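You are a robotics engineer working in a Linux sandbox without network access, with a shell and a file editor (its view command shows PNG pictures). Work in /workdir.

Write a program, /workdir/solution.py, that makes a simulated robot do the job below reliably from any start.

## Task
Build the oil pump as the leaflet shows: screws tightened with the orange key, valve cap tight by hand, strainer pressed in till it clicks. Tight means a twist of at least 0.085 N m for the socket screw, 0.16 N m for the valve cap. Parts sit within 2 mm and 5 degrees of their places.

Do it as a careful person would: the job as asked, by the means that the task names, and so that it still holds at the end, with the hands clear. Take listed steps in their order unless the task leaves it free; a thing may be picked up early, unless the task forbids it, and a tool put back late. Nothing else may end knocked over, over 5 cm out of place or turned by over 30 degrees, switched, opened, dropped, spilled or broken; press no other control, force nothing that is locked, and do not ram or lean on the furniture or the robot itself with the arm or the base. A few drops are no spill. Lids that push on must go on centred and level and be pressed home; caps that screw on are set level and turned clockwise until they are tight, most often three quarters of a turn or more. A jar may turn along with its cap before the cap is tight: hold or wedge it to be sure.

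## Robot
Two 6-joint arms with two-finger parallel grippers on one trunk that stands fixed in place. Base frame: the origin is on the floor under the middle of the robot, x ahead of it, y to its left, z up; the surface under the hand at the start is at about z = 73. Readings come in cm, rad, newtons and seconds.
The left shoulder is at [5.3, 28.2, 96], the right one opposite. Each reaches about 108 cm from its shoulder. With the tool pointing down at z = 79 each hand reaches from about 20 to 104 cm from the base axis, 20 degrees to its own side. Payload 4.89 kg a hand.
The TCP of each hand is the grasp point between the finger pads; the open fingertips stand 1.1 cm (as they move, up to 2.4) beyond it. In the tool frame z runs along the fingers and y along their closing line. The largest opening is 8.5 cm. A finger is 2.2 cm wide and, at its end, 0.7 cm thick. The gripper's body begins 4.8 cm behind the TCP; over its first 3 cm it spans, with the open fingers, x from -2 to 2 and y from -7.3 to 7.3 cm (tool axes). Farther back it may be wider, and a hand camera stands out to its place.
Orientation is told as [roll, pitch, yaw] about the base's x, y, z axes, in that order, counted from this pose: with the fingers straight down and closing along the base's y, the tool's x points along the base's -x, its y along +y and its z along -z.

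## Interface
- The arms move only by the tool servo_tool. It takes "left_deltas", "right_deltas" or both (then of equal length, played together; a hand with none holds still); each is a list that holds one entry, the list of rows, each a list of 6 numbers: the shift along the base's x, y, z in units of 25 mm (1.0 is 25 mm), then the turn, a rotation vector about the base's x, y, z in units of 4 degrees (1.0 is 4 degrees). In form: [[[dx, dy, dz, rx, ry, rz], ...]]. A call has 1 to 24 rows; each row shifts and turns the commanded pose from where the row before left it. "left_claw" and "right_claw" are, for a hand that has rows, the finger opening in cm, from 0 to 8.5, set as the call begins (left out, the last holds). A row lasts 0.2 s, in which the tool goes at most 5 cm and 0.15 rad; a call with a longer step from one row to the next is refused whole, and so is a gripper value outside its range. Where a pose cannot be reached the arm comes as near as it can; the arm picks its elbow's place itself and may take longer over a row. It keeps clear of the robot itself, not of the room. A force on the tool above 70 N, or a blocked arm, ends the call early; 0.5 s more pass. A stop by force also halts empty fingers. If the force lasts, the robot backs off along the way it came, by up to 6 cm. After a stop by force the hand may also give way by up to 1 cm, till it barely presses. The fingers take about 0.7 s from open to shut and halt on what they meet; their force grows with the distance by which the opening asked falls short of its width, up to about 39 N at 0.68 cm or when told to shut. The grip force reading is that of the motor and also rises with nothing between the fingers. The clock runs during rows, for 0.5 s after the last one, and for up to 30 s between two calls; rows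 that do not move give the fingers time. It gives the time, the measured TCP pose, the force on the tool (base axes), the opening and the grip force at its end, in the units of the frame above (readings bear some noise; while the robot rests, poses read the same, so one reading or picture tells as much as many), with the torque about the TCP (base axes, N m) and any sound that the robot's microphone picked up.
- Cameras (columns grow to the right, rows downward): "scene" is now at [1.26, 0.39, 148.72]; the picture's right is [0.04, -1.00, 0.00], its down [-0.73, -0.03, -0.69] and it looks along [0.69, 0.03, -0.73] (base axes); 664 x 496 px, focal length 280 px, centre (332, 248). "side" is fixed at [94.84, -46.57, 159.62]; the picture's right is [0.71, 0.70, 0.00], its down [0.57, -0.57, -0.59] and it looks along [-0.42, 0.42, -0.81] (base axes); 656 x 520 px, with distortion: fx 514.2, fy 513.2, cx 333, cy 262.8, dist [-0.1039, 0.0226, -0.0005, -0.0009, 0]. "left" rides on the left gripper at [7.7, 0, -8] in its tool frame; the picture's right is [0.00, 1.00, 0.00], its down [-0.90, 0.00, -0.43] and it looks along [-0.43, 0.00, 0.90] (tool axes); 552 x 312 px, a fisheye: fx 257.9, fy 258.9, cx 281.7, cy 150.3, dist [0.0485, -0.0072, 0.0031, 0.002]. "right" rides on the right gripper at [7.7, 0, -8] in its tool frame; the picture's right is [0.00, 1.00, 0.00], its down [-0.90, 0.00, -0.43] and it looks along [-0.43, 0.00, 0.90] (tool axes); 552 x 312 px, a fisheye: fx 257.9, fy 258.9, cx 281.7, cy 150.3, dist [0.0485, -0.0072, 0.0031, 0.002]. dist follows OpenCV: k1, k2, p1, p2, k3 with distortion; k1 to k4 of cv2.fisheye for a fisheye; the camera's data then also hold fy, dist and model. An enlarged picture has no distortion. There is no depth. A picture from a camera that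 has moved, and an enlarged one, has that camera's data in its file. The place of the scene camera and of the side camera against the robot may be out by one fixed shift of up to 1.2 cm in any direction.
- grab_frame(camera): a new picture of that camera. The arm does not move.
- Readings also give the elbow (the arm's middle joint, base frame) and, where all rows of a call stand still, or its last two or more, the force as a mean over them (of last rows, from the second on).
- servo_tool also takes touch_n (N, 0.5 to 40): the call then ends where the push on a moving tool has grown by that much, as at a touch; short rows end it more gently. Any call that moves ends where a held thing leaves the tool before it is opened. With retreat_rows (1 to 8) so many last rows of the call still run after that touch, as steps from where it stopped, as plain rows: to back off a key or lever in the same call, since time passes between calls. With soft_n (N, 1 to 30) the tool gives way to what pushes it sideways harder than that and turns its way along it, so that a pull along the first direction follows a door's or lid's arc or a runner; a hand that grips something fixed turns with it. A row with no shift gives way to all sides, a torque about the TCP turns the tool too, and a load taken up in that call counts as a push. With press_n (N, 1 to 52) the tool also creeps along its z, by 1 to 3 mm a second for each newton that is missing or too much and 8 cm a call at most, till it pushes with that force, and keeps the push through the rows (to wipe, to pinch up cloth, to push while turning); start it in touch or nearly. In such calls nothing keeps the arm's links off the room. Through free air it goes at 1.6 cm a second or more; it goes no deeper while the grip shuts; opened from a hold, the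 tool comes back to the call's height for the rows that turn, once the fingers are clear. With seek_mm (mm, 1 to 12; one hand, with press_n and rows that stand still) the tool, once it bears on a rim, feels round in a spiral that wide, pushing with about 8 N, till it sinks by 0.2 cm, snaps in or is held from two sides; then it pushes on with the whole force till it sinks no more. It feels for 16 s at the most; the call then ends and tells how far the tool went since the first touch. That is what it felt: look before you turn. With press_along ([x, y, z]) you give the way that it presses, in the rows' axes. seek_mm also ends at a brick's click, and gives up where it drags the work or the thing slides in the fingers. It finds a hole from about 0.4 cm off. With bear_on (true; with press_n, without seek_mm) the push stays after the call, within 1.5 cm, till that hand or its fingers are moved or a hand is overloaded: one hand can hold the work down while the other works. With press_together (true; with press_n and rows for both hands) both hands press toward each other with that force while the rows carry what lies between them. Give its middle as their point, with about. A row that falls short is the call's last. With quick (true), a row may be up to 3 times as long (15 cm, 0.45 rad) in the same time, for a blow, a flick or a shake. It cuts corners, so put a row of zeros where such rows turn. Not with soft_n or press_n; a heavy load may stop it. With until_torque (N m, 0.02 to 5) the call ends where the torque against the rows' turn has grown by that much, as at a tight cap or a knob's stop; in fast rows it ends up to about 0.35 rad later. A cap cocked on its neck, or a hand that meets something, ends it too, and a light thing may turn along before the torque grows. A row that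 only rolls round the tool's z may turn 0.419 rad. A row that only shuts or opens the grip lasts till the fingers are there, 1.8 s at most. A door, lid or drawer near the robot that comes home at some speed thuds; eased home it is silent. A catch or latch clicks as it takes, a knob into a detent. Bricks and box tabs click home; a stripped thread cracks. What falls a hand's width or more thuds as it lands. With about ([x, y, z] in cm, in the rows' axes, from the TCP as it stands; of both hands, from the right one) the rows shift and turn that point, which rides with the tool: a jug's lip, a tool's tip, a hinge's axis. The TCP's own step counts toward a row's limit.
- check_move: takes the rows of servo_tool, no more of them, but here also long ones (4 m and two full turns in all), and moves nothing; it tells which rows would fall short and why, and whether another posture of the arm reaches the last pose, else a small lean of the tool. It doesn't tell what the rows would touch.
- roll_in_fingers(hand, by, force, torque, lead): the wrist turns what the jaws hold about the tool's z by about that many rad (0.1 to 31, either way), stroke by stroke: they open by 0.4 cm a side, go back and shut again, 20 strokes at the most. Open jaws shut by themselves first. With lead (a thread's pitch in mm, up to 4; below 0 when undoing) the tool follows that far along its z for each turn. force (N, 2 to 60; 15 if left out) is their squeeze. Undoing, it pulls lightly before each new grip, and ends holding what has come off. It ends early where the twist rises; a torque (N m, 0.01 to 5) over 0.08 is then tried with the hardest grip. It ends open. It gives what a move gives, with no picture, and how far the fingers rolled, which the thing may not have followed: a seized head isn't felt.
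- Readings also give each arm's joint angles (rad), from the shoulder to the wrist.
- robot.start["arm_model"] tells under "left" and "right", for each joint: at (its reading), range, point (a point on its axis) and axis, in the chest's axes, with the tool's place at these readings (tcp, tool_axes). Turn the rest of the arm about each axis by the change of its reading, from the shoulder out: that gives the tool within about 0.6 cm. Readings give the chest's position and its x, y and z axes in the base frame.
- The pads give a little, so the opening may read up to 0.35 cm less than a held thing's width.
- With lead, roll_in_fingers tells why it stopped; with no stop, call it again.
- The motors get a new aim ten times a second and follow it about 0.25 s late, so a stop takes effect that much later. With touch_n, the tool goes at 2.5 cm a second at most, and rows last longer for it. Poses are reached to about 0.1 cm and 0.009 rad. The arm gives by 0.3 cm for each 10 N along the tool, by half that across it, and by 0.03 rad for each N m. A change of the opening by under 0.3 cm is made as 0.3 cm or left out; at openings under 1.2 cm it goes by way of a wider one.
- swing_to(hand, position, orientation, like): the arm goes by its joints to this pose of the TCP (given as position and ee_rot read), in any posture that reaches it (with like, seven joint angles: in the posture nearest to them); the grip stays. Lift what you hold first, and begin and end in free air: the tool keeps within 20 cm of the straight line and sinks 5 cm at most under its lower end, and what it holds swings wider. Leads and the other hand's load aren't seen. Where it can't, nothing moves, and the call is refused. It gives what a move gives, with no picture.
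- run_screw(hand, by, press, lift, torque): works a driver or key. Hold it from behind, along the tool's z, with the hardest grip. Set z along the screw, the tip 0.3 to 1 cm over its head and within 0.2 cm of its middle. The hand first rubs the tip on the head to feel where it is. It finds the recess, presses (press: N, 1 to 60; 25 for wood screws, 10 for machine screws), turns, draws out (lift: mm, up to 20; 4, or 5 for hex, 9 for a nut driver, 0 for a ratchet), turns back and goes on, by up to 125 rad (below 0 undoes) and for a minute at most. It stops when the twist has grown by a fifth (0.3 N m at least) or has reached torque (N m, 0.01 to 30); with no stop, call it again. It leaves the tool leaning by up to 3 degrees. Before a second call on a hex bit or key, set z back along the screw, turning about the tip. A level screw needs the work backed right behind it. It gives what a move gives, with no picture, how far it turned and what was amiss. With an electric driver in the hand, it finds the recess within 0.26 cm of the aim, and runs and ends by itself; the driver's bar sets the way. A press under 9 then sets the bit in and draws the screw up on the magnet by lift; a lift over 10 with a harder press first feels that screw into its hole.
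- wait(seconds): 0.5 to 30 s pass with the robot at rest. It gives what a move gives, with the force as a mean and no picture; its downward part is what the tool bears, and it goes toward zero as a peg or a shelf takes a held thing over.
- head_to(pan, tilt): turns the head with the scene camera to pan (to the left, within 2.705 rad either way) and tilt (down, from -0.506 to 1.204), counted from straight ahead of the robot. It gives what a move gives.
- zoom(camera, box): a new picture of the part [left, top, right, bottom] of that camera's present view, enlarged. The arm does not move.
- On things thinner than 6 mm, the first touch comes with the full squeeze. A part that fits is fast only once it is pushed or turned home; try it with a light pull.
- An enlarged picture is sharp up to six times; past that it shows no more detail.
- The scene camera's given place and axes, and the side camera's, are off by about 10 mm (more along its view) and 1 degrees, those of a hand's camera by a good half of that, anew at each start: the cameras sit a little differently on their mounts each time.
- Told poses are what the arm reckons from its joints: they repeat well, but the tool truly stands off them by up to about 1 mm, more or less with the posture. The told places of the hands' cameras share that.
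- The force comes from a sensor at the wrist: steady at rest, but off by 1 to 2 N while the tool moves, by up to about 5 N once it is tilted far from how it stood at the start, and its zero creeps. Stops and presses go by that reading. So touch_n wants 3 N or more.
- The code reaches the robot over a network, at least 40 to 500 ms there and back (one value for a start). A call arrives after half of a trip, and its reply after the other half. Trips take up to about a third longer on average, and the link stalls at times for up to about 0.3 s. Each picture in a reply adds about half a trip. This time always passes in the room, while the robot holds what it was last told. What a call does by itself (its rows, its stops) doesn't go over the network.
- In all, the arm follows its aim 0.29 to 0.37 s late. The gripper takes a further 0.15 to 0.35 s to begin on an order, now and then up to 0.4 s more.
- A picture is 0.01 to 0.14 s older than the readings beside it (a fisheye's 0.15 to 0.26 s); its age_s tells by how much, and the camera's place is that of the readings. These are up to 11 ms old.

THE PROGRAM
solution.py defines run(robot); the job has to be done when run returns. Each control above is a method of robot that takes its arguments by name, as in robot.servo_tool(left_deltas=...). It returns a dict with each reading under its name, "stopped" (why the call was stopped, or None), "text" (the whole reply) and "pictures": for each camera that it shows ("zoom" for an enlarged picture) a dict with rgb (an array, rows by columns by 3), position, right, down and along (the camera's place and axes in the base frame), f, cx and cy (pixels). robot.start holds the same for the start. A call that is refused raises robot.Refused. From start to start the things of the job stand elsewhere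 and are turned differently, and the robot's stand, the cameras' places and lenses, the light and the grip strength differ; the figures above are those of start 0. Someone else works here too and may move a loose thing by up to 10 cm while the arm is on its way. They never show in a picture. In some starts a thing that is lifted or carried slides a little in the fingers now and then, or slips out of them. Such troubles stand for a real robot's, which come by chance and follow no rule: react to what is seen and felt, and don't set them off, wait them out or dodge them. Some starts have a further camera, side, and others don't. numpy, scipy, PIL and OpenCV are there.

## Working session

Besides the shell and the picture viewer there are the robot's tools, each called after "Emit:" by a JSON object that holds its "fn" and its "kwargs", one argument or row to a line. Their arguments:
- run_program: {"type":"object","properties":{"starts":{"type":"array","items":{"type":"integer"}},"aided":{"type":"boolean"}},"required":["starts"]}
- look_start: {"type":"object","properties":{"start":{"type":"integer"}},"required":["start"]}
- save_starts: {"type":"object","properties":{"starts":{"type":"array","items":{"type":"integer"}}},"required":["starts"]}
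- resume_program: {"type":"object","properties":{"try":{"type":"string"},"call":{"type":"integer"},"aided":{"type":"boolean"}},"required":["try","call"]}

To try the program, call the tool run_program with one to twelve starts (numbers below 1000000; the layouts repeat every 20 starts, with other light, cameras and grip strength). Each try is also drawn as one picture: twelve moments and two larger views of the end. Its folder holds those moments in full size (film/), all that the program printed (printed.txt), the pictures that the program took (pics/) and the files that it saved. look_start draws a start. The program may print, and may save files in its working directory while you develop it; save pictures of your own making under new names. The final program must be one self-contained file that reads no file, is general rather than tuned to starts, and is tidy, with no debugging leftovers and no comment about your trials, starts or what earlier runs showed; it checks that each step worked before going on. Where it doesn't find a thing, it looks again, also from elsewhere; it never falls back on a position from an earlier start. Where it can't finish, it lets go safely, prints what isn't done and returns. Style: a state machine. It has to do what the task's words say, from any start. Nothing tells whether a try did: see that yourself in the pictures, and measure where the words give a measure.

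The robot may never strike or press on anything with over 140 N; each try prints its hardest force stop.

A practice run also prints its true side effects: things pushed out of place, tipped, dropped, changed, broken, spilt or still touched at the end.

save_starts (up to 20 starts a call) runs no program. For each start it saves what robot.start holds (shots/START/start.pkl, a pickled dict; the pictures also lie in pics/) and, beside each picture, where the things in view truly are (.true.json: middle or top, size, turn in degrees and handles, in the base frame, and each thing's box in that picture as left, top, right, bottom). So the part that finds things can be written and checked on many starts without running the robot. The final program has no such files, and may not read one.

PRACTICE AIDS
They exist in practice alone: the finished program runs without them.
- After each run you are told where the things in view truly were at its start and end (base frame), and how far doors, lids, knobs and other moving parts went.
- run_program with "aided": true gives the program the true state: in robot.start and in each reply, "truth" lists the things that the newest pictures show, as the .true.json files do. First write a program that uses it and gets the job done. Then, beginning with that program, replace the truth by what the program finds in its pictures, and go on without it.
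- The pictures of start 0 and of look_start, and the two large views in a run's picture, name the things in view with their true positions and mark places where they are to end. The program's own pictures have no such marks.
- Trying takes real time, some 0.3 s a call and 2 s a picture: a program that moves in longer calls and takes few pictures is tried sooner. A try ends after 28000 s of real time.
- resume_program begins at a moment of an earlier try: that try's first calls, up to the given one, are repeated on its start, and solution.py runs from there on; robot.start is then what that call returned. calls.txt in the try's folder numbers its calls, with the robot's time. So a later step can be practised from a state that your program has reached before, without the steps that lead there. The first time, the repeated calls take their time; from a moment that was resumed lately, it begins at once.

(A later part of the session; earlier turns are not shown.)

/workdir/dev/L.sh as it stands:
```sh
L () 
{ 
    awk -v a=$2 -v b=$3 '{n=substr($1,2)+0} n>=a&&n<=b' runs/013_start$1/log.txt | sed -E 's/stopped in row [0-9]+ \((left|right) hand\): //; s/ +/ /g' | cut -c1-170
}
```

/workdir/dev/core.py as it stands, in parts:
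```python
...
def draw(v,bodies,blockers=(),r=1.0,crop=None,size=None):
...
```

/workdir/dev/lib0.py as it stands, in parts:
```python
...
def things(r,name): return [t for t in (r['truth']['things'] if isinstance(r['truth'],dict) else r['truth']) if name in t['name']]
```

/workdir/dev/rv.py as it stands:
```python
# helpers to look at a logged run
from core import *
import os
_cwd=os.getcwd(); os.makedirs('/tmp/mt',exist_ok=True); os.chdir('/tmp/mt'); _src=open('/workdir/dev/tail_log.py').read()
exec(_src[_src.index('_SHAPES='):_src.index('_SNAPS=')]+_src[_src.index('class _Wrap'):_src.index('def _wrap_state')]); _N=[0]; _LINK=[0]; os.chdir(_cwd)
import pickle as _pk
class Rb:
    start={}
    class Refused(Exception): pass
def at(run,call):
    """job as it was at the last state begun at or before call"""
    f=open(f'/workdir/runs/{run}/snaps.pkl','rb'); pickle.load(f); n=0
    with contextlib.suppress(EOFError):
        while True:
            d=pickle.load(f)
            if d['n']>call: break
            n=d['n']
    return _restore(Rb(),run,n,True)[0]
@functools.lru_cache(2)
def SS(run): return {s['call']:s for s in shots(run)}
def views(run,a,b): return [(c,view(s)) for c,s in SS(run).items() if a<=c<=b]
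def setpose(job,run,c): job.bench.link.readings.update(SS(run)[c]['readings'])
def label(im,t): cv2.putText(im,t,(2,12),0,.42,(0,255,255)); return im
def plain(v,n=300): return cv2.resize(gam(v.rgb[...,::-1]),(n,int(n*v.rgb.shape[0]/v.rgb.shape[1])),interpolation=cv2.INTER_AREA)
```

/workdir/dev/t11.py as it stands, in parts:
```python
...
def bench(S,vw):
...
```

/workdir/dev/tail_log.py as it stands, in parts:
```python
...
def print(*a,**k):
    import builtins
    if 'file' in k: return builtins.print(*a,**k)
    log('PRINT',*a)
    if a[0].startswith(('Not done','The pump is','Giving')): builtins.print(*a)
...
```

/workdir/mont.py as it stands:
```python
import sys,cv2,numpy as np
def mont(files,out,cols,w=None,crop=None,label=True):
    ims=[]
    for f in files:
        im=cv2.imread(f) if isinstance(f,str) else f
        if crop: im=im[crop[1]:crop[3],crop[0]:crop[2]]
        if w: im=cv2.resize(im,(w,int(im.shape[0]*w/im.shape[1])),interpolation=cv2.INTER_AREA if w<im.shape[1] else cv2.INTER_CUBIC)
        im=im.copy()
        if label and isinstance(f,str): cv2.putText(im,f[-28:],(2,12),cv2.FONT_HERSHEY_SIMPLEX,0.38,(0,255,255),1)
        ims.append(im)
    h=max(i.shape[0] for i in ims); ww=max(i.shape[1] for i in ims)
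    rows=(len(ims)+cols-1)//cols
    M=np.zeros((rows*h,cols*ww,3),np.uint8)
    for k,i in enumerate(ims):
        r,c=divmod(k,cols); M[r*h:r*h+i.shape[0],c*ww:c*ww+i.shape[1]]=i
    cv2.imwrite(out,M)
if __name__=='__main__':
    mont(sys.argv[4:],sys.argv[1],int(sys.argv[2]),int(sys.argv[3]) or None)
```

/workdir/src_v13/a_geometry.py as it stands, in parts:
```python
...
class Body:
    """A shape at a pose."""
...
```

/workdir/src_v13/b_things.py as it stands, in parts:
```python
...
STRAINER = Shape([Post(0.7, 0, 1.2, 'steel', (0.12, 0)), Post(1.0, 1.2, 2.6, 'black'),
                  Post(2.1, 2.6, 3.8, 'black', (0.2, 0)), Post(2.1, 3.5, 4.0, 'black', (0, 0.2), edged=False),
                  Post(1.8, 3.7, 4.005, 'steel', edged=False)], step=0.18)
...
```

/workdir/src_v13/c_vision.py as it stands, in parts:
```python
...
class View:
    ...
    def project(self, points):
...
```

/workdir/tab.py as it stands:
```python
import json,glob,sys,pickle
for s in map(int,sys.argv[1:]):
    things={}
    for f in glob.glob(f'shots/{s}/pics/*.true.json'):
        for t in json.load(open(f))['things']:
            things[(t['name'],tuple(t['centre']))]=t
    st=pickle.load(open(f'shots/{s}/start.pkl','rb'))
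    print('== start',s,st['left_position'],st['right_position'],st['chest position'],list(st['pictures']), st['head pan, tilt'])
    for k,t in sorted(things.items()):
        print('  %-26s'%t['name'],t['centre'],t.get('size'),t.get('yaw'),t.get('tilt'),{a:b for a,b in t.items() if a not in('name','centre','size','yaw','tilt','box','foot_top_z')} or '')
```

```bash
cd /workdir && . dev/L.sh; grep -n "valve cap FIND\|valve cap BEGIN" runs/013_start14/log.txt | head; L 14 790 905 | head -90; cat dev/core.py | head -60; python3 tab.py 14 2>/dev/null | head -30
```

```text
413:[843 1932] ## valve cap FIND  cpu 167
421:[859 1959] ## valve cap FIND  cpu 169
469:[933 2128] ## valve cap FIND  cpu 176
515:[994 2292] ## valve cap FIND  cpu 182
525:[1026 2334] ## valve cap FIND  cpu 185
534:[1043 2360] ## valve cap FIND  cpu 187
580:[1115 2525] ## valve cap FIND  cpu 193
[796 1864] examine plunger 13 0.75 [68.02 22.79 76.1 ] ax[ 0. -0. 1.] 0
[796 1864] ## plunger PICK cpu 163
[796 1864] choose_grip left TOP w 0.60 open 1.80 lean 0 worth 0.00
[802 1875] close_on left 0.57 T [-0.02 -0. 5.81] [ 0. 0. -1.]
[803 1877] ## plunger OFFER l cpu 163
[805 1880] look_at_base 0.75 [0.02 0.12]
[806 1880] look_at_load 0.03 [-0.02 0.01 -0.01] 0deg
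[808 1883] look_at_base 0.74 [-0.02 -0.02]
[809 1883] look_at_load 0.03 [ 0.01 -0.02 -0.02] 0deg
[810 1884] ## plunger FIT l cpu 164
[811 1889] < servo l {'touch_n': 4} [63.37, 1.84, 81.62] [-0.8, -0.4, 1.5] touch
[812 1890] < servo l {'touch_n': 4} [63.37, 1.84, 81.62] [-0.3, -0.5, 1.3] touch
[812 1890] lower [ 0.01 -0.05 -0.02]
[814 1894] ## plunger CHECK cpu 164
[815 1894] look_at_base 0.78 [ 0.02 -0.01]
[816 1894] inspect 1 0.79 [-0.01 -0.01 -0.14]
[816 1894] ## spring FIND cpu 164
[823 1903] examine spring 12 1.26 [70.42 14.86 74.6 ] ax[0. 0. 1.] 1
[823 1903] ## spring PICK cpu 166
[823 1903] choose_grip left TOP w 1.06 open 2.26 lean 0 worth 0.00
[829 1914] close_on left 1.07 T [ 0.03 -0. 4.52] [ 0. 0. -1.]
[830 1916] ## spring OFFER l cpu 166
[832 1919] look_at_base 0.76 [0.01 0.03]
[833 1919] look_at_load 0.08 [-0.08 -0.03 0. ] 1deg
[835 1921] look_at_base 0.76 [ 0. -0.02]
[836 1921] look_at_load 0.05 [-0.03 -0.04 0. ] 0deg
[837 1923] ## spring FIT l cpu 167
[838 1927] < servo l {'touch_n': 4} [63.38, 1.81, 81.73] [-0.7, -0.2, 1.7] touch
[839 1929] < servo l {'touch_n': 4} [63.37, 1.85, 81.73] [-0.6, -0.4, 1.7] touch
[839 1929] lower [-0.01 -0.03 -0.06]
[841 1932] ## spring CHECK cpu 167
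[842 1932] look_at_base 0.79 [-0. -0.02]
[843 1932] inspect 1 1.19 [-0.01 0.01 -0.1 ]
[843 1932] ## valve cap FIND cpu 167
[850 1942] examine cap 9 0.91 [84.45 29.88 74.51] ax[ 1. -0.01 0.01] 5
[850 1942] ## valve cap PICK cpu 169
[850 1942] choose_grip left FLANK w 3.00 open 4.20 lean 1 worth 2.35
[856 1954] close_on left 2.92 T [-0.1 -0. 1.37] [-1. 0. -0.]
[857 1956] < servo l {'touch_n': 12} [83.05, 29.87, 79.12] [-0.5, -0.4, -0.1] the held thing left the tool
[857 1956] PRINT valve cap: the load has slipped from the left hand
[857 1956] ## valve cap RECOVER l cpu 169
[859 1959] ## valve cap FIND cpu 169
[872 1967] spot cap ['1.05']
[878 1977] examine cap 24 0.78 [84.8 29.9 74.3] ax[-0. 0. 1.] 1
[878 1977] ## valve cap PICK cpu 173
[878 1977] choose_grip left TOP w 3.00 open 4.20 lean 0 worth 0.00
[884 1987] close_on left 2.96 T [ 0.04 -0. 3.73] [ 0. 0. -1.]
[885 1990] ## valve cap OFFER l cpu 173
[887 1993] look_at_base 0.76 [-0.01 -0. ]
[888 1993] look_at_load 0.08 [ 0.08 -0.03 -0.01] 0deg
[890 1995] look_at_base 0.74 [-0. 0.03]
[891 1995] look_at_load 0.03 [-0.03 0.01 0.01] 0deg
[892 1997] ## valve cap FIT l cpu 174
[893 1998] < servo l {'touch_n': 4} [63.46, 1.87, 84.26] [-0.7, -0.1, 1.5] touch
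[894 2000] < servo l {'touch_n': 4} [63.47, 1.87, 84.26] [-0.5, -0.2, 1.5] touch
[895 2017] < servo l {'press_n': 8, 'seek_mm': 3} [63.76, 1.93, 84.23] [-3.5, -0.7, 8.0] 
[896 2018] < servo l {'touch_n': 4} [63.74, 1.88, 84.24] [-0.8, -0.4, 2.1] touch
[897 2020] < servo l {'touch_n': 4} [63.76, 1.92, 84.24] [-1.3, -0.5, 1.9] touch
[898 2037] < servo l {'press_n': 8, 'seek_mm': 3} [63.97, 2.07, 84.19] [-3.3, -1.2, 7.2] 
[899 2038] < servo l {'touch_n': 4} [64.02, 2.02, 84.21] [-1.5, -0.4, 2.4] touch
[900 2039] < servo l {'touch_n': 4} [63.97, 2.05, 84.21] [-1.0, -0.7, 2.0] touch
[900 2039] PRINT valve cap: the part does not go in
[900 2039] ## valve cap RECOVER l cpu 174
[902 2043] ## valve cap MEASURE l cpu 174
import glob,pickle,sys,json,time
sys.path.insert(0,'/workdir'); sys.path.insert(0,'/workdir/dev')
for _f in sorted(glob.glob('/workdir/src/*.py')): exec(compile(open(_f).read(),_f,'exec'))
from mont import mont
np.set_printoptions(precision=3,suppress=True,linewidth=170)
STARTS=[0,1,2,3,4,6,7,9,12,13,16,17]
def gam(im,g=0.7): return (255*(im/255.)**g).astype(np.uint8)
def shots(run):
    f=open(f'/workdir/runs/{run}/shots.pkl','rb'); out=[]
    while True:
        try: x=pickle.load(f)
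        except Exception: return out
        out+=x if isinstance(x,list) else [x]
def view(s,err=None,white=None):
    rgb=cv2.imdecode(s['png'],1)[...,::-1].copy()
    err=s['mount_error'] if err is None else err
    return View(rgb,pose(frame(s['along'],s['right']),s['position'])@err,s['f'],(s['cx'],s['cy']),s.get('white',np.ones(3)) if white is None else white,s.get('dist'),Body(hand_shape(s['opening'],False),s['pose']))
def draw(v,bodies,blockers=(),r=1.0,crop=None,size=None):
    im=gam(v.rgb[...,::-1]).copy()
    for b in bodies:
        p,t=v.outline(b,blockers)
        for u in v.project(apply(b.T,p)): cv2.circle(im,(int(u[0]*16),int(u[1]*16)),int(16*r),(255,0,255),-1,cv2.LINE_AA,4)
    if crop:
        b=bodies[0]; u=v.project(b.middle); h=crop*b.shape.reach*v.f/np.linalg.norm(b.middle-v.eye)
        n=size or 250; k=n/(2*h)
        im=cv2.warpAffine(im,np.array([[k,0,n/2-k*u[0]],[0,k,n/2-k*u[1]]]),(n,n),flags=cv2.INTER_AREA if k<1 else cv2.INTER_CUBIC)
    return im
def tpose(t):
    return pose(rot(np.radians(t['yaw'])*Z),np.array(t['centre'])-[0,0,t['size'][2]/2])
== start 14 [70.21, 35.12, 104.76] [70.31, -31.85, 99.54] [-0.0, -0.02, 95.98] ['scene', 'right', 'left', 'side'] [0.105, 0.848]
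  locating pin               [57.6, -27.4, 74.2] [0.8, 0.8, 2.4] 109.0 0 
  locating pin               [69.4, -31.4, 75.1] [0.8, 0.8, 2.4] 174.0 0 
  long-shafted pump gear     [68.6, 30.6, 77.1] [3.5, 3.4, 6.4] 111.0 0 
  oil pump                   [69.6, 3.1, 76.0] [18.0, 11.0, 6.0] 13.0 0 
  oil strainer               [73.5, 41.5, 75.9] [4.2, 4.2, 4.0] -19.0 0 
  pump cover                 [80.0, -18.3, 75.0] [9.2, 5.6, 1.3] 17.0 9 
  pump cover parts board     [71.0, -22.0, 75.4] [25.0, 24.0, 4.9] -90.0 0 
  relief plunger             [68.0, 22.8, 76.1] [1.2, 1.2, 4.4] -16.0 0 
  relief spring              [70.4, 14.9, 74.6] [1.1, 1.1, 3.2] -166.0 0 
  short-shafted pump gear    [64.2, 14.7, 75.1] [3.5, 3.4, 4.2] -121.0 0 
  socket screw               [69.6, -25.4, 74.3] [1.0, 1.0, 1.9] 102.0 79 
  socket screw               [71.1, -18.7, 74.3] [1.0, 1.0, 1.9] -130.0 79 
  socket screw               [72.1, -29.0, 74.3] [1.0, 1.0, 1.9] -48.0 79 
  t-handled hex key          [75.0, -29.0, 79.0] [7.2, 1.6, 10.2] -90.0 0 
  valve cap                  [84.4, 29.9, 74.5] [3.0, 3.0, 2.6] 89.0 90 
  yellow test lead           [70.3, -43.0, 73.3] None None None {'corners': [[58.2, -41.7, 73.2], [58.3, -44.2, 73.2], [83.4, -45.0, 73.7], [83.4, -41.0, 73.7]], 'top_z': 73.7}
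```

```bash
cd /workdir/dev && export OMP_NUM_THREADS=1 OPENBLAS_NUM_THREADS=1 && cat > t41.py <<'E'
from rv import *
run='013_start14'
ims=[]
for c,v in views(run,844,960):
    if c in (846,848,850,853,874,876,878,881,888,891,933,935,937,939,941,943,945,947,949,951) or 903<c<915: ims.append(label(plain(v,260),str(c)))
print([c for c,_ in views(run,844,960)])
cv2.imwrite('../v/a.png',mont(ims,6))
E
python3 t41.py; cat ../mont.py; . L.sh; cd ..; L 14 902 1000 | grep -v "servo l {'touch\|look_at" | head -60
```

```text
[846, 848, 850, 853, 862, 863, 864, 865, 866, 868, 869, 870, 871, 872, 874, 876, 878, 881, 887, 888, 890, 891, 906, 909, 912, 913, 915, 916, 936, 938, 940, 943, 949, 950, 952, 953]
import sys,cv2,numpy as np
def mont(files,out,cols,w=None,crop=None,label=True):
    ims=[]
    for f in files:
        im=cv2.imread(f) if isinstance(f,str) else f
        if crop: im=im[crop[1]:crop[3],crop[0]:crop[2]]
        if w: im=cv2.resize(im,(w,int(im.shape[0]*w/im.shape[1])),interpolation=cv2.INTER_AREA if w<im.shape[1] else cv2.INTER_CUBIC)
        im=im.copy()
        if label and isinstance(f,str): cv2.putText(im,f[-28:],(2,12),cv2.FONT_HERSHEY_SIMPLEX,0.38,(0,255,255),1)
        ims.append(im)
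    h=max(i.shape[0] for i in ims); ww=max(i.shape[1] for i in ims)
    rows=(len(ims)+cols-1)//cols
    M=np.zeros((rows*h,cols*ww,3),np.uint8)
    for k,i in enumerate(ims):
        r,c=divmod(k,cols); M[r*h:r*h+i.shape[0],c*ww:c*ww+i.shape[1]]=i
    cv2.imwrite(out,M)
if __name__=='__main__':
    mont(sys.argv[4:],sys.argv[1],int(sys.argv[2]),int(sys.argv[3]) or None)
[902 2043] ## valve cap MEASURE l cpu 174
[906 2054] sight_load 0.90 [ 0.19 -0. -0.76] 4deg
[909 2061] sight_load 0.86 [ 0.04 -0. -0.01] 3deg
[910 2065] measure [ 0.27 -0.02 2.98] [-0.07 -0. -1. ]
[910 2065] ## valve cap OFFER l cpu 176
[918 2073] ## valve cap FIT l cpu 176
[921 2093] < servo l {'press_n': 8, 'seek_mm': 3} [63.84, 1.76, 84.2] [-2.6, 0.7, 9.3] 
[924 2113] < servo l {'press_n': 8, 'seek_mm': 3} [63.71, 1.79, 84.22] [1.4, -1.2, 8.6] 
[926 2115] PRINT valve cap: the part does not go in
[926 2115] ## valve cap RECOVER l cpu 176
[928 2119] ## valve cap LAY_DOWN l cpu 176
[933 2128] lay_down [49.15 4.25 75.4 ] ax[0. 0. 1.]
[933 2128] ## valve cap FIND cpu 176
[940 2136] examine cap 25 0.76 [49.44 4.22 74.3 ] ax[0. 0. 1.] 0
[940 2136] ## valve cap PICK cpu 178
[940 2136] choose_grip left TOP w 3.00 open 4.20 lean 0 worth 0.00
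[946 2147] close_on left 2.92 T [-0.01 -0. 3.64] [ 0. 0. -1.]
[947 2150] ## valve cap OFFER l cpu 178
[954 2156] ## valve cap FIT l cpu 178
[957 2176] < servo l {'press_n': 8, 'seek_mm': 3} [63.58, 1.97, 84.04] [-4.3, -0.2, 7.5] 
[960 2196] < servo l {'press_n': 8, 'seek_mm': 3} [63.84, 2.04, 84.03] [-3.2, -0.1, 7.9] 
[962 2198] PRINT valve cap: the part does not go in
[962 2198] ## valve cap RECOVER l cpu 178
[964 2202] ## valve cap MEASURE l cpu 178
[967 2211] sight_load 0.93 [ 0.34 -0. -0.01] 4deg
[970 2218] sight_load 0.87 [ 0.08 0. -0.62] 3deg
[971 2222] measure [ 0.27 -0.04 3.63] [-0.06 0. -1. ]
[971 2222] ## valve cap OFFER l cpu 180
[978 2228] ## valve cap FIT l cpu 180
[981 2249] < servo l {'press_n': 8, 'seek_mm': 3} [63.56, 1.59, 84.03] [-0.3, 2.9, 7.2] 
[984 2269] < servo l {'press_n': 8, 'seek_mm': 3} [63.83, 1.46, 83.98] [-3.1, 1.2, 6.8] 
[986 2271] PRINT valve cap: the part does not go in
[986 2271] ## valve cap RECOVER l cpu 180
[988 2275] ## valve cap MEASURE l cpu 181
[991 2284] sight_load 0.89 [ 0.01 0. -0.01] 2deg
[992 2289] < servo l [44.25, 2.02, 85.68] [-0.5, 0.2, 0.6] heard: thud / the held thing left the tool
[992 2289] PRINT valve cap: the left arm was stopped: the held thing left the tool; the commanded pose is now the measured one
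[992 2289] ## valve cap RECOVER l cpu 182
[994 2292] ## valve cap FIND cpu 182Traceback (most recent call last):
  File "/workdir/dev/t41.py", line 7, in <module>
    cv2.imwrite('../v/a.png',mont(ims,6))
                             ~~~~^^^^^^^
TypeError: mont() missing 1 required positional argument: 'cols'
```

```bash
cd /workdir/dev && export OMP_NUM_THREADS=1 OPENBLAS_NUM_THREADS=1 && cat > t41.py <<'E'
from rv import *
run='013_start14'
ims=[]
for c,v in views(run,844,960):
    if c in (846,848,850,853,874,876,878,881,888,906,909,936,938,940,943,950): ims.append(label(plain(v,280),str(c)))
mont(ims,'../v/a.png',4)
E
python3 t41.py
```

```text
(no output)
```

View /workdir/v/a.png

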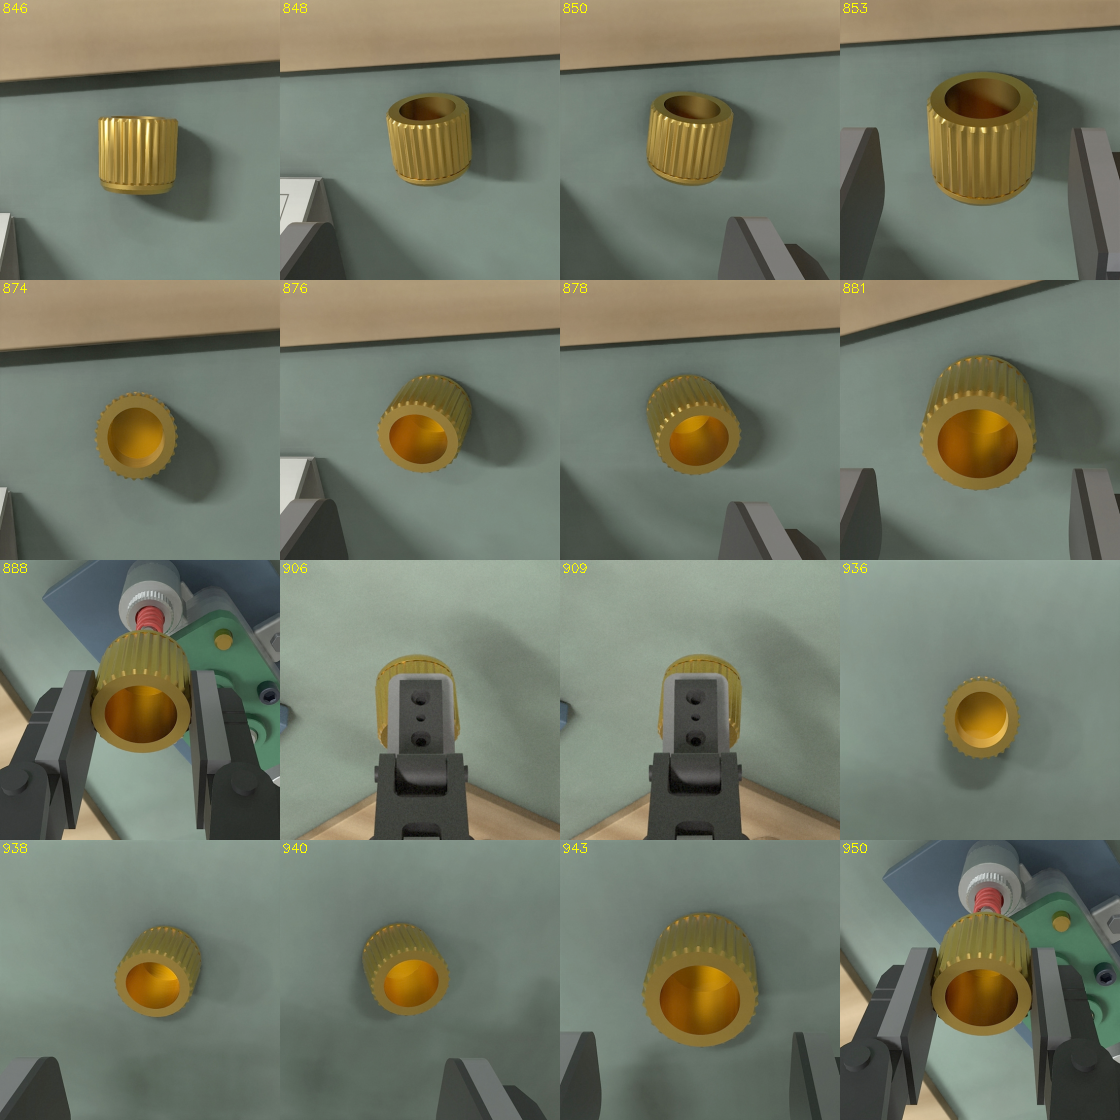

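```bash
cd /workdir && for s in 5 8 10 11 14 15 18 19 22 37; do echo "== $s"; grep -n "left the tool\|thud" runs/013_start$s/log.txt | grep -v PRINT | while IFS=: read n rest; do st=$(head -$n runs/013_start$s/log.txt | grep "##" | tail -1 | cut -c1-50); g=$(head -$n runs/013_start$s/log.txt | grep "choose_grip" | tail -1 | sed -E 's/.*choose_grip//' | cut -c1-45); c=$(head -$n runs/013_start$s/log.txt | grep "close_on" | tail -1 | sed -E 's/ +/ /g; s/close_on//' | cut -c1-70);  echo "$(echo $rest | cut -c1-12) | $st | $g | $c | $(echo $rest | grep -o 'thud')"; done; done 2>&1 | sed -E 's/cpu [0-9]+//; s/ +/ /g'; for s in 5 8 10 11 14 15 18 19 22 37; do echo -n "$s picks: $(grep -c close_on runs/013_start$s/log.txt);  "; done
```

```text
== 5
[128 213] < | [127 209] ## pin 1 OFFER r | right TOP w 0.80 open 2.00 lean 0 worth 0.00 | [126 207] right 0.81 T [ 0.04 -0. 3.97] [ 0. 0. -1.] | 
[362 599] < | [355 585] ## screw 3 PICK | right ROUGH w 1.96 open 3.16 lean 0 worth 0. | [361 597] right 1.92 T [-0.45 0.96 2.12] [ 0. -0.99 -0.14] | 
[410 678] < | [409 676] ## screw 3 HAND_OVER r | right FLANK w 0.58 open 1.78 lean 0 worth 1. | [408 674] right 0.47 T [0.25 0. 2.24] [ 0.98 -0. -0.19] | 
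[630 1503] < | [629 1500] ## screw 3 tight MEASURE r | right TOP w 1.60 open 2.80 lean 0 worth 0.00 | [506 837] right 1.61 T [ 0.03 0. 10.79] [ 0. -0. -1.] | thud
[631 1505] < | [630 1503] ## screw 3 tight RECOVER r | right TOP w 1.60 open 2.80 lean 0 worth 0.00 | [506 837] right 1.61 T [ 0.03 0. 10.79] [ 0. -0. -1.] | thud
thud
thud
[774 1929] < | [767 1916] ## plunger PICK | left TOP w 0.60 open 1.80 lean 0 worth 0.00 | [773 1927] left 0.59 T [-0.01 -0. 5.78] [ 0. 0. -1.] | 
== 8
[246 386] < | [240 374] ## screw 1 PICK | right FLANK w 0.58 open 1.78 lean 3 worth 0. | [227 354] right 2.01 T [-0.28 0.94 2.18] [-0.26 -0.96 -0.09] | 
== 10
== 11
== 14
[95 153] < s | [88 140] ## short gear PICK | left TOP w 1.20 open 2.40 lean 0 worth 0.00 | [94 151] left 1.20 T [ 0.01 -0. 5.23] [ 0. 0. -1.] | 
[426 688] < | [425 686] ## screw 3 HAND_OVER r | right FLANK w 0.58 open 1.78 lean 1 worth 1. | [424 684] right 0.44 T [0.32 0. 2.19] [ 0.98 -0. -0.19] | 
[498 811] < | [497 808] ## screw 1 tight MEASURE r | right TOP w 1.60 open 2.80 lean 0 worth 0.00 | [496 804] right 1.60 T [ 0.02 -0. 10.72] [ 0. 0. -1.] | thud
[547 891] < | [542 877] ## screw 1 tight MEASURE l | right FLANK w 0.54 open 1.74 lean 13 worth 1 | [539 869] left 1.60 T [-0.02 -0. 10.66] [ 0. 0. -1.] | thud
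[666 1347] < | [665 1313] ## screw 2 tight FIT l | right FLANK w 0.54 open 1.74 lean 62 worth 1 | [593 966] left 1.60 T [ 0.02 -0. 10.83] [ 0. 0. -1.] | thud
thud
[857 1956] < | [850 1942] ## valve cap PICK | left FLANK w 3.00 open 4.20 lean 1 worth 2.3 | [856 1954] left 2.92 T [-0.1 -0. 1.37] [-1. 0. -0.] | 
[992 2289] < | [988 2275] ## valve cap MEASURE l | left TOP w 3.00 open 4.20 lean 0 worth 0.00 | [946 2147] left 2.92 T [-0.01 -0. 3.64] [ 0. 0. -1.] | thud
[1041 2357] | [1040 2355] ## valve cap HAND_OVER l | left FLANK w 3.00 open 4.20 lean 13 worth 2. | [1039 2353] left 2.96 T [0.06 0. 1.42] [ 1. -0. -0.] | 
== 15
[127 227] < | [126 225] ## pin 1 OFFER r | right TOP w 0.80 open 2.00 lean 0 worth 0.00 | [125 222] right 0.80 T [-0.09 -0. 3.92] [ 0. 0. -1.] | 
[263 468] < | [262 465] ## screw 1 HAND_OVER r | right FLANK w 0.58 open 1.78 lean 10 worth 0 | [261 463] right 0.48 T [0.51 0. 2.38] [ 0.93 -0. -0.37] | 
[394 714] < | [388 701] ## screw 3 PICK | right FLANK w 0.58 open 1.78 lean 2 worth 0. | [352 642] left 0.88 T [ 0.02 -0. 3.81] [ 0. 0. -1.] | 
[466 861] < | [465 859] ## screw 1 tight OFFER r | right TOP w 1.60 open 2.80 lean 1 worth 0.00 | [456 833] right 1.59 T [-0.02 -0. 10.73] [ 0. 0. -1.] | thud
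== 18
[127 236] < | [120 221] ## pin 1 PICK | right TOP w 0.80 open 2.00 lean 0 worth 0.00 | [126 233] right 0.75 T [ 0.04 -0. 3.95] [ 0. 0. -1.] | 
[484 1107] < | [480 1090] ## screw 2 tight MEASURE r | right TOP w 1.60 open 2.80 lean 0 worth 0.00 | [445 867] right 1.60 T [ 0. 0. 10.78] [ 0. -0. -1.] | 
[485 1109] < | [484 1107] ## screw 2 tight RECOVER r | right TOP w 1.60 open 2.80 lean 0 worth 0.00 | [445 867] right 1.60 T [ 0. 0. 10.78] [ 0. -0. -1.] | thud
== 19
[368 614] < | [366 611] ## screw 2 RECOVER l | right FLANK w 0.58 open 1.78 lean 1 worth 1. | [352 574] left 0.97 T [-0.01 -0. 3.87] [ 0. 0. -1.] | thud
== 22
== 37
5 picks: 26;  8 picks: 19;  10 picks: 18;  11 picks: 7;  14 picks: 31;  15 picks: 15;  18 picks: 22;  19 picks: 12;  22 picks: 17;  37 picks: 28;  
```

```bash
cd /workdir && for s in 5 8 10 14 15 18 22 37; do echo "== $s"; grep PRINT runs/013_start$s/log.txt | sed -E 's/PRINT //; s/; the commanded.*//; s/the (left|right) arm was stopped: //; s/^\[([0-9]+) [0-9]+\]/\1/' | cut -c1-75 | paste -sd'|' ; done; . dev/L.sh; n=$(grep -n "strainer FIND" runs/013_start37/log.txt | head -1 | sed -E 's/.*\[([0-9]+) .*/\1/'); L 37 $n 2000 | grep -v "look_at\|##" | head -80
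```

```text
== 5
128 pin 1: stopped in row 12 (right hand): the held thing left the tool|362 screw 3: the load has slipped from the right hand|410 screw 3: stopped in row 4 (right hand): the held thing left the tool|558 screw 2 tight: the screw did not turn on: the bit has found no recess|576 screw 2 tight: the screw did not turn on: the bit has found no recess|627 screw 3 tight: the screw did not turn on: the bit has found no recess|630 screw 3 tight: stopped in row 12 (right hand): the held thing left the |730 screw 3 tight: the screw did not turn on: the bit has found no recess|774 plunger: the load has slipped from the left hand|902 The pump is built.
== 8
247 screw 1: the fingers shut to 0.00 cm instead of 0.58 cm|683 The pump is built.
== 10
858 The pump is built.
== 14
95 short gear: the load has slipped from the left hand|245 screw 1: the part is no longer where it was|426 screw 3: stopped in row 4 (right hand): the held thing left the tool|498 screw 1 tight: stopped in row 11 (right hand): the held thing left the |547 screw 1 tight: stopped in row 8 (left hand): the held thing left the to|632 screw 1 tight: the screw did not turn on: the bit has found no recess|667 screw 2 tight: the load has slipped from the left hand|857 valve cap: the load has slipped from the left hand|900 valve cap: the part does not go in|926 valve cap: the part does not go in|962 valve cap: the part does not go in|986 valve cap: the part does not go in|992 valve cap: stopped in row 17 (left hand): the held thing left the tool|1041 valve cap: stopped in row 4 (left hand): the held thing left the tool|1084 valve cap: the part does not go in|1108 valve cap: the part does not go in|1155 valve cap: the part does not go in|1155 Giving up: the part does not go in|1162 Not done: valve cap, strainer
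== 15
127 pin 1: stopped in row 8 (right hand): the held thing left the tool|263 screw 1: stopped in row 5 (right hand): the held thing left the tool|395 screw 3: the fingers shut to 0.00 cm instead of 0.58 cm|466 screw 1 tight: stopped in row 6 (right hand): the held thing left the t|641 screw 1 tight: no key is to be seen|806 screw 1 tight: no key is to be seen|806 Giving up: no key is to be seen|807 Not done: screw 1 tight, screw 2 tight, screw 3 tight, key back in its 
== 18
127 pin 1: the load has slipped from the right hand|421 screw 3: the load has slipped from the left hand|484 screw 2 tight: stopped in row 24 (right hand): the held thing left the |512 screw 2 tight: the fingers shut to 0.00 cm instead of 0.54 cm|597 screw 3 tight: the screw did not turn on: the bit has found no recess|794 The pump is built.
== 22
376 screw 1 tight: the screw did not turn on: the bit has found no recess|609 The pump is built.
== 37
72 long gear: the part does not come free|405 screw 3: the fingers shut to 0.00 cm instead of 0.58 cm|516 screw 2 tight: the screw did not turn on: the bit has found no recess|752 strainer: no click was heard|824 strainer: no click was heard|893 strainer: no click was heard|964 The pump is built.
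[701 1709] inspect 1 0.94 [-0.01 0.03 -0.11]
[708 1718] examine strainer 9 0.72 [76. 41.8 74.55] ax[0.9 0.02 0.43] 6
[708 1718] choose_grip left FLANK w 2.00 open 3.20 lean 28 worth 1.18
[714 1730] close_on left 1.91 T [ 1.15 -0. 2.25] [-1. 0. -0.]
[723 1747] sight_load 0.77 [0.1 0.07 0.82] 12deg
[727 1758] close_on right 4.16 T [ 0.12 -0. 4.89] [ 0. 0. -1.]
[738 1776] < servo r {'touch_n': 4} [57.17, 2.0, 83.36] [0.0, 1.2, 0.7] touch
[739 1777] < servo r {'touch_n': 4} [57.16, 2.0, 83.36] [-0.3, 1.0, 1.1] touch
[739 1777] lower [ 0.08 -0.01 0.05]
[740 1779] < servo r {'press_n': 12} [57.16, 2.01, 83.36] [-2.7, -0.5, 10.8] 
[741 1781] < servo r {'press_n': 19} [57.17, 2.03, 83.35] [-3.9, -1.3, 17.3] 
[742 1782] < servo r {'press_n': 25} [57.25, 2.08, 83.29] [-3.6, -2.2, 23.7] 
[748 1795] < servo r {'press_n': 25} [57.15, 2.05, 81.01] [-2.4, -0.7, 9.6] 
[749 1796] < servo r {'press_n': 33} [57.15, 2.05, 81.01] [-7.8, -4.5, 31.4] 
[750 1798] < servo r {'press_n': 42} [57.15, 2.05, 81.01] [-10.2, -6.7, 42.5] 
[752 1804] PRINT strainer: no click was heard
[761 1818] examine strainer 18 0.35 [58.86 1.46 77.72] ax[-0.88 0.28 0.38] 14
[773 1824] spot strainer ['0.59', '0.38', '0.37']
[773 1824] spot strainer ['0.38']
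[780 1846] examine strainer 19 0.59 [52.75 -3.05 74.52] ax[0.87 0.19 0.45] 0
[780 1846] choose_grip right FLANK w 2.00 open 3.20 lean 5 worth 0.58
[786 1856] close_on right 1.95 T [ 0.65 -0. 2.78] [-0.93 0. -0.37]
[795 1873] sight_load 0.89 [-0.32 0.03 0.55] 10deg
[799 1883] close_on left 4.20 T [ 0.05 -0. 4.96] [ 0. 0. -1.]
[810 1901] < servo l {'touch_n': 4} [57.11, 1.93, 83.61] [0.3, 0.1, 0.2] touch
[811 1902] < servo l {'touch_n': 4} [57.1, 1.93, 83.61] [0.8, 0.2, -0.5] touch
[811 1902] lower [-0.06 -0.03 0.22]
[812 1904] < servo l {'press_n': 12} [57.1, 1.92, 83.6] [-2.0, 1.8, 10.9] 
[813 1906] < servo l {'press_n': 19} [57.1, 1.92, 83.6] [-3.6, 2.7, 17.6] 
[814 1908] < servo l {'press_n': 25} [57.13, 1.88, 83.59] [-4.4, 3.3, 25.9] 
[820 1920] < servo l {'press_n': 25} [57.01, 1.95, 80.96] [-4.0, 3.1, 15.4] 
[821 1922] < servo l {'press_n': 33} [57.01, 1.95, 80.95] [-8.5, 6.0, 34.6] 
[822 1923] < servo l {'press_n': 42} [57.01, 1.95, 80.95] [-10.2, 7.0, 41.6] 
[824 1929] PRINT strainer: no click was heard
[831 1936] examine strainer 20 0.34 [58.88 1.35 77.74] ax[-0.89 0.22 0.39] 0
[843 1943] spot strainer ['0.74', '0.39', '0.37']
[843 1943] spot strainer ['0.37']
[849 1960] examine strainer 21 0.76 [40.66 4.41 74.53] ax[ 0.89 -0.07 0.44] 0
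[849 1960] choose_grip left FLANK w 2.00 open 3.20 lean 26 worth 1.76
[855 1972] close_on left 1.99 T [ 1.1 -0. 1.82] [-1. 0. -0.]
[864 1989] sight_load 0.75 [0.09 0.07 0.65] 10deg
[868 1998] close_on right 4.20 T [-0. -0. 4.91] [ 0. 0. -1.]
[879 2016] < servo r {'touch_n': 4} [57.07, 2.02, 83.4] [-0.5, 0.9, 0.2] touch
[880 2017] < servo r {'touch_n': 4} [57.16, 2.03, 83.43] [0.0, 1.1, -0.3] touch
[880 2017] lower [0. 0.06 0.04]
[881 2019] < servo r {'press_n': 12} [57.18, 2.03, 83.41] [-2.8, -1.0, 11.2] 
[882 2021] < servo r {'press_n': 19} [57.21, 2.05, 83.4] [-2.5, -2.0, 19.3] 
[883 2022] < servo r {'press_n': 25} [57.25, 2.07, 83.34] [-2.1, -2.7, 24.3] 
[889 2035] < servo r {'press_n': 25} [57.12, 2.03, 80.98] [-4.7, -2.3, 14.2] 
[890 2037] < servo r {'press_n': 33} [57.12, 2.03, 80.98] [-8.6, -5.3, 31.9] 
[891 2038] < servo r {'press_n': 42} [57.12, 2.03, 80.98] [-10.6, -7.0, 40.2] 
[893 2044] PRINT strainer: no click was heard
[902 2058] examine strainer 22 0.35 [58.91 1.57 77.69] ax[-0.9 0.21 0.38] 0
[914 2064] spot strainer ['0.81']
[914 2064] spot strainer ['0.38', '0.36']
[921 2080] examine strainer 23 0.70 [ 63.13 -15.99 75.42] ax[ 0.77 -0.45 0.45] 0
[921 2080] choose_grip right ROUGH w 4.20 open 5.40 lean 0 worth 0.90
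[927 2090] close_on right 4.16 T [1.8 0. 2.74] [-0.89 0. -0.45]
[930 2099] < servo r {'touch_n': 4} [36.32, -14.82, 76.37] [-0.6, 1.1, 0.5] touch
[931 2100] < servo r {'touch_n': 4} [36.31, -14.82, 76.37] [-0.7, 1.1, 0.1] touch
[933 2104] lay_down [ 36.28 -14.81 74.53] ax[ 0.78 -0.45 0.44]
[940 2111] examine strainer 24 0.68 [ 36.23 -15.02 74.53] ax[ 0.71 -0.55 0.44] 0
[940 2111] choose_grip right TOP w 4.20 open 5.40 lean 64 worth 0.00
[946 2124] close_on right 4.20 T [ 0. -0. 4.87] [ 0. 0. -1.]
[955 2137] < servo r {'touch_n': 4} [57.11, 1.99, 83.28] [-0.8, 1.0, -0.3] touch
[956 2138] lower [ 0.01 -0.04 -0.26]
[957 2140] < servo r {'press_n': 12} [57.1, 1.95, 82.47] [-3.8, 1.5, 10.3] 
[958 2141] < servo r {'press_n': 19} [57.1, 1.96, 82.45] [-5.8, 0.0, 19.1] 
[959 2143] < servo r {'press_n': 25} [57.08, 1.95, 82.37] [-9.6, -3.6, 24.5] heard: snap
[963 2147] inspect 1 1.13 [ 0.01 0.01 -0.05]
[964 2151] PRINT The pump is built.
[964 2151] peak MB 268 cpu 197.12 wall 3207.32
```

```bash
cd /workdir/dev && export OMP_NUM_THREADS=1 OPENBLAS_NUM_THREADS=1 && . L.sh && (cd ..; L 37 727 739 | grep look_at; L 37 799 811 | grep look_at; L 37 868 880 | grep look_at; L 37 946 956 | grep look_at) && cat > t41.py <<'E'
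from rv import *
run='013_start37'
ims=[]
print([c for c,_ in views(run,715,960)])
for c,v in views(run,715,960):
    if c in (719,721,723,725,733,735,736,791,793,795,797,807,808,952,953,876,877): 
        j=at(run,c); setpose(j,run,c); s=SS(run)[c]
        bodies=[Body(STRAINER,s['pose']@s['load'])] if s['load'] is not None else []
        ims.append(label(cv2.resize(draw(v,bodies,r=1.2),(280,280),interpolation=cv2.INTER_AREA),str(c)))
mont(ims,'../v/a.png',5)
E
python3 t41.py
```

```text
[732 1770] look_at_base 0.69 [0.22 0.16]
[733 1770] look_at_load 0.04 [-0.03 0.02 0. ] 0deg
[735 1773] look_at_base 0.73 [-0. -0.01]
[736 1773] look_at_load 0.06 [-0.04 -0. -0.05] 0deg
[804 1896] look_at_base 0.70 [-0.14 -0.04]
[805 1896] look_at_load 0.02 [ 0. 0.01 -0.02] 0deg
[807 1898] look_at_base 0.69 [ 0.01 -0.06]
[808 1898] look_at_load 0.01 [-0. 0. -0.01] 0deg
[873 2010] look_at_base 0.72 [0.14 0.1 ]
[874 2010] look_at_load 0.03 [-0.02 0.02 0.01] 0deg
[876 2013] look_at_base 0.78 [0. 0.02]
[877 2013] look_at_load 0.04 [-0.03 0.03 0.01] 0deg
[949 2131] look_at_base 0.72 [ 0.01 -0.07]
[950 2131] look_at_load 0.12 [-0.11 0.03 0.05] 0deg
[952 2134] look_at_base 0.77 [-0.01 0.07]
[953 2134] look_at_load 0.06 [-0.04 0.04 0.01] 0deg
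[719, 721, 723, 725, 732, 733, 735, 736, 757, 759, 761, 763, 764, 765, 766, 767, 769, 770, 771, 772, 773, 776, 778, 780, 783, 791, 793, 795, 797, 804, 805, 807, 808, 827, 829, 831, 833, 834, 835, 836, 837, 839, 840, 841, 842, 843, 845, 847, 849, 852, 860, 862, 864, 866, 873, 874, 876, 877, 898, 900, 902, 904, 905, 906, 907, 908, 910, 911, 912, 913, 914, 917, 919, 921, 924, 936, 938, 940, 943, 949, 950, 952, 953]
```

View /workdir/v/a.png

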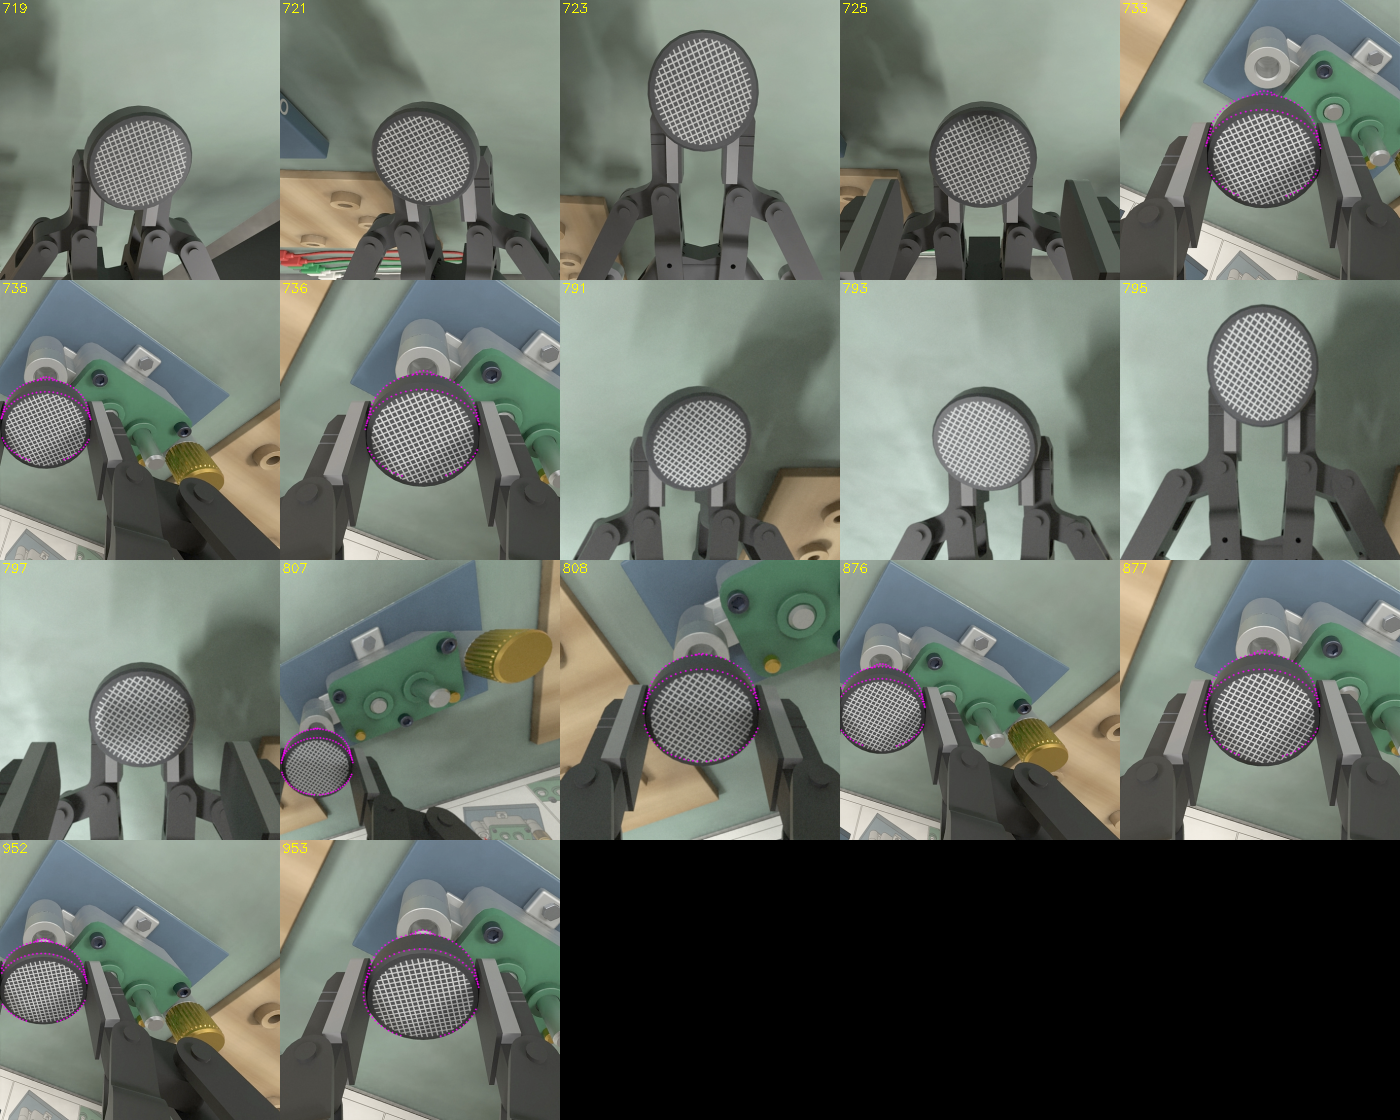

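```bash
cd /workdir/dev && export OMP_NUM_THREADS=1 OPENBLAS_NUM_THREADS=1 && . L.sh && (cd ..; L 15 456 660 | grep  "sight_load\|measure\|examine\|spot\|PRINT" | head -40) && cat > t41.py <<'E'
from rv import *
ims=[]
run='013_start15'
for c,v in views(run,460,620):
    if c in (460,463,464,465,516,518,520,612): ims.append(label(plain(v,280),'15:'+str(c)))
for run,a,b in (('013_start8',234,247),('013_start15',382,395),('013_start37',392,405)):
    vs=views(run,a,b)[-4:]
    for c,v in vs:
        j=at(run,b-1); bodies=[x for n,x in j.bench.things.items() if n.startswith('screw') and n in j.finder.loose]
        bodies=sorted(bodies,key=lambda x:np.linalg.norm(v.project(x.middle)-np.array(v.rgb.shape[:2])/2))[:1]
        ims.append(label(draw(v,bodies,r=0.8,crop=3.2,size=280),run[9:]+':'+str(c)))
mont(ims,'../v/a.png',4)
E
python3 t41.py; cd ..; L 8 234 247 | cut -c1-150; L 15 382 395; L 37 392 405
```

```text
[461 845] sight_load 1.10 [0.18 0.01 0.87] 1deg
[464 854] sight_load 1.11 [ 0.09 -0.02 0.86] 1deg
[465 859] measure [ 0.12 -0. 11.59] [-0.02 0. -1. ]
[466 861] PRINT screw 1 tight: the right arm was stopped: the held thing left the tool; the commanded pose is now the measured one
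[481 875] spot key ['0.49']
[481 875] spot key []
[487 888] examine key 18 0.27 [55.1 9.02 77.19] ax[-0.46 -0.79 0.4 ] 4
[501 901] spot key []
[514 916] spot key ['0.60']
[520 926] examine key 19 0.49 [52.42 5.91 74.99] ax[ 0.87 -0.35 0.34] 19
[533 938] spot key []
[546 950] spot key []
[559 961] spot key []
[572 972] spot key []
[585 985] spot key []
[598 999] spot key []
[610 1008] spot key ['0.62']
[616 1019] examine key 20 0.53 [52.37 5.94 75.42] ax[ 0.78 -0.3 0.55] 20
[629 1031] spot key []
[641 1040] spot key []
[641 1040] PRINT screw 1 tight: no key is to be seen
[655 1054] spot key []
[240 374] examine screw 14 0.73 [ 49.99 -19.33 73.49] ax[ 0.41 -0.88 0.24] 0
[240 374] ## screw 1 PICK cpu 59
[240 374] choose_grip right FLANK w 0.58 open 1.78 lean 3 worth 0.95
[246 386] < servo r [49.5, -18.14, 75.92] [-0.8, 1.7, 1.6] the held thing left the tool
[247 387] PRINT screw 1: the fingers shut to 0.00 cm instead of 0.58 cm
[247 387] ## screw 1 RECOVER cpu 60
[382 684] spot screw ['1.04', '0.65', '0.63', '0.55', '0.52', '0.50']
[388 701] examine screw 17 0.75 [ 46.18 -28.94 73.48] ax[-0.68 -0.69 0.23] 0
[388 701] ## screw 3 PICK cpu 114
[388 701] choose_grip right FLANK w 0.58 open 1.78 lean 2 worth 0.95
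[394 714] < servo r [47.09, -28.13, 75.95] [-0.6, 0.3, 0.8] the held thing left the tool
[395 716] PRINT screw 3: the fingers shut to 0.00 cm instead of 0.58 cm
[395 716] ## screw 3 RECOVER cpu 114
[398 653] examine screw 6 0.78 [ 49.84 -26.29 74.37] ax[ 0.98 -0.01 0.22] 0
[398 653] ## screw 3 PICK cpu 94
[398 653] choose_grip right FLANK w 0.58 open 1.78 lean 13 worth 1.26
[405 665] PRINT screw 3: the fingers shut to 0.00 cm instead of 0.58 cm
[405 665] ## screw 3 RECOVER cpu 94
```

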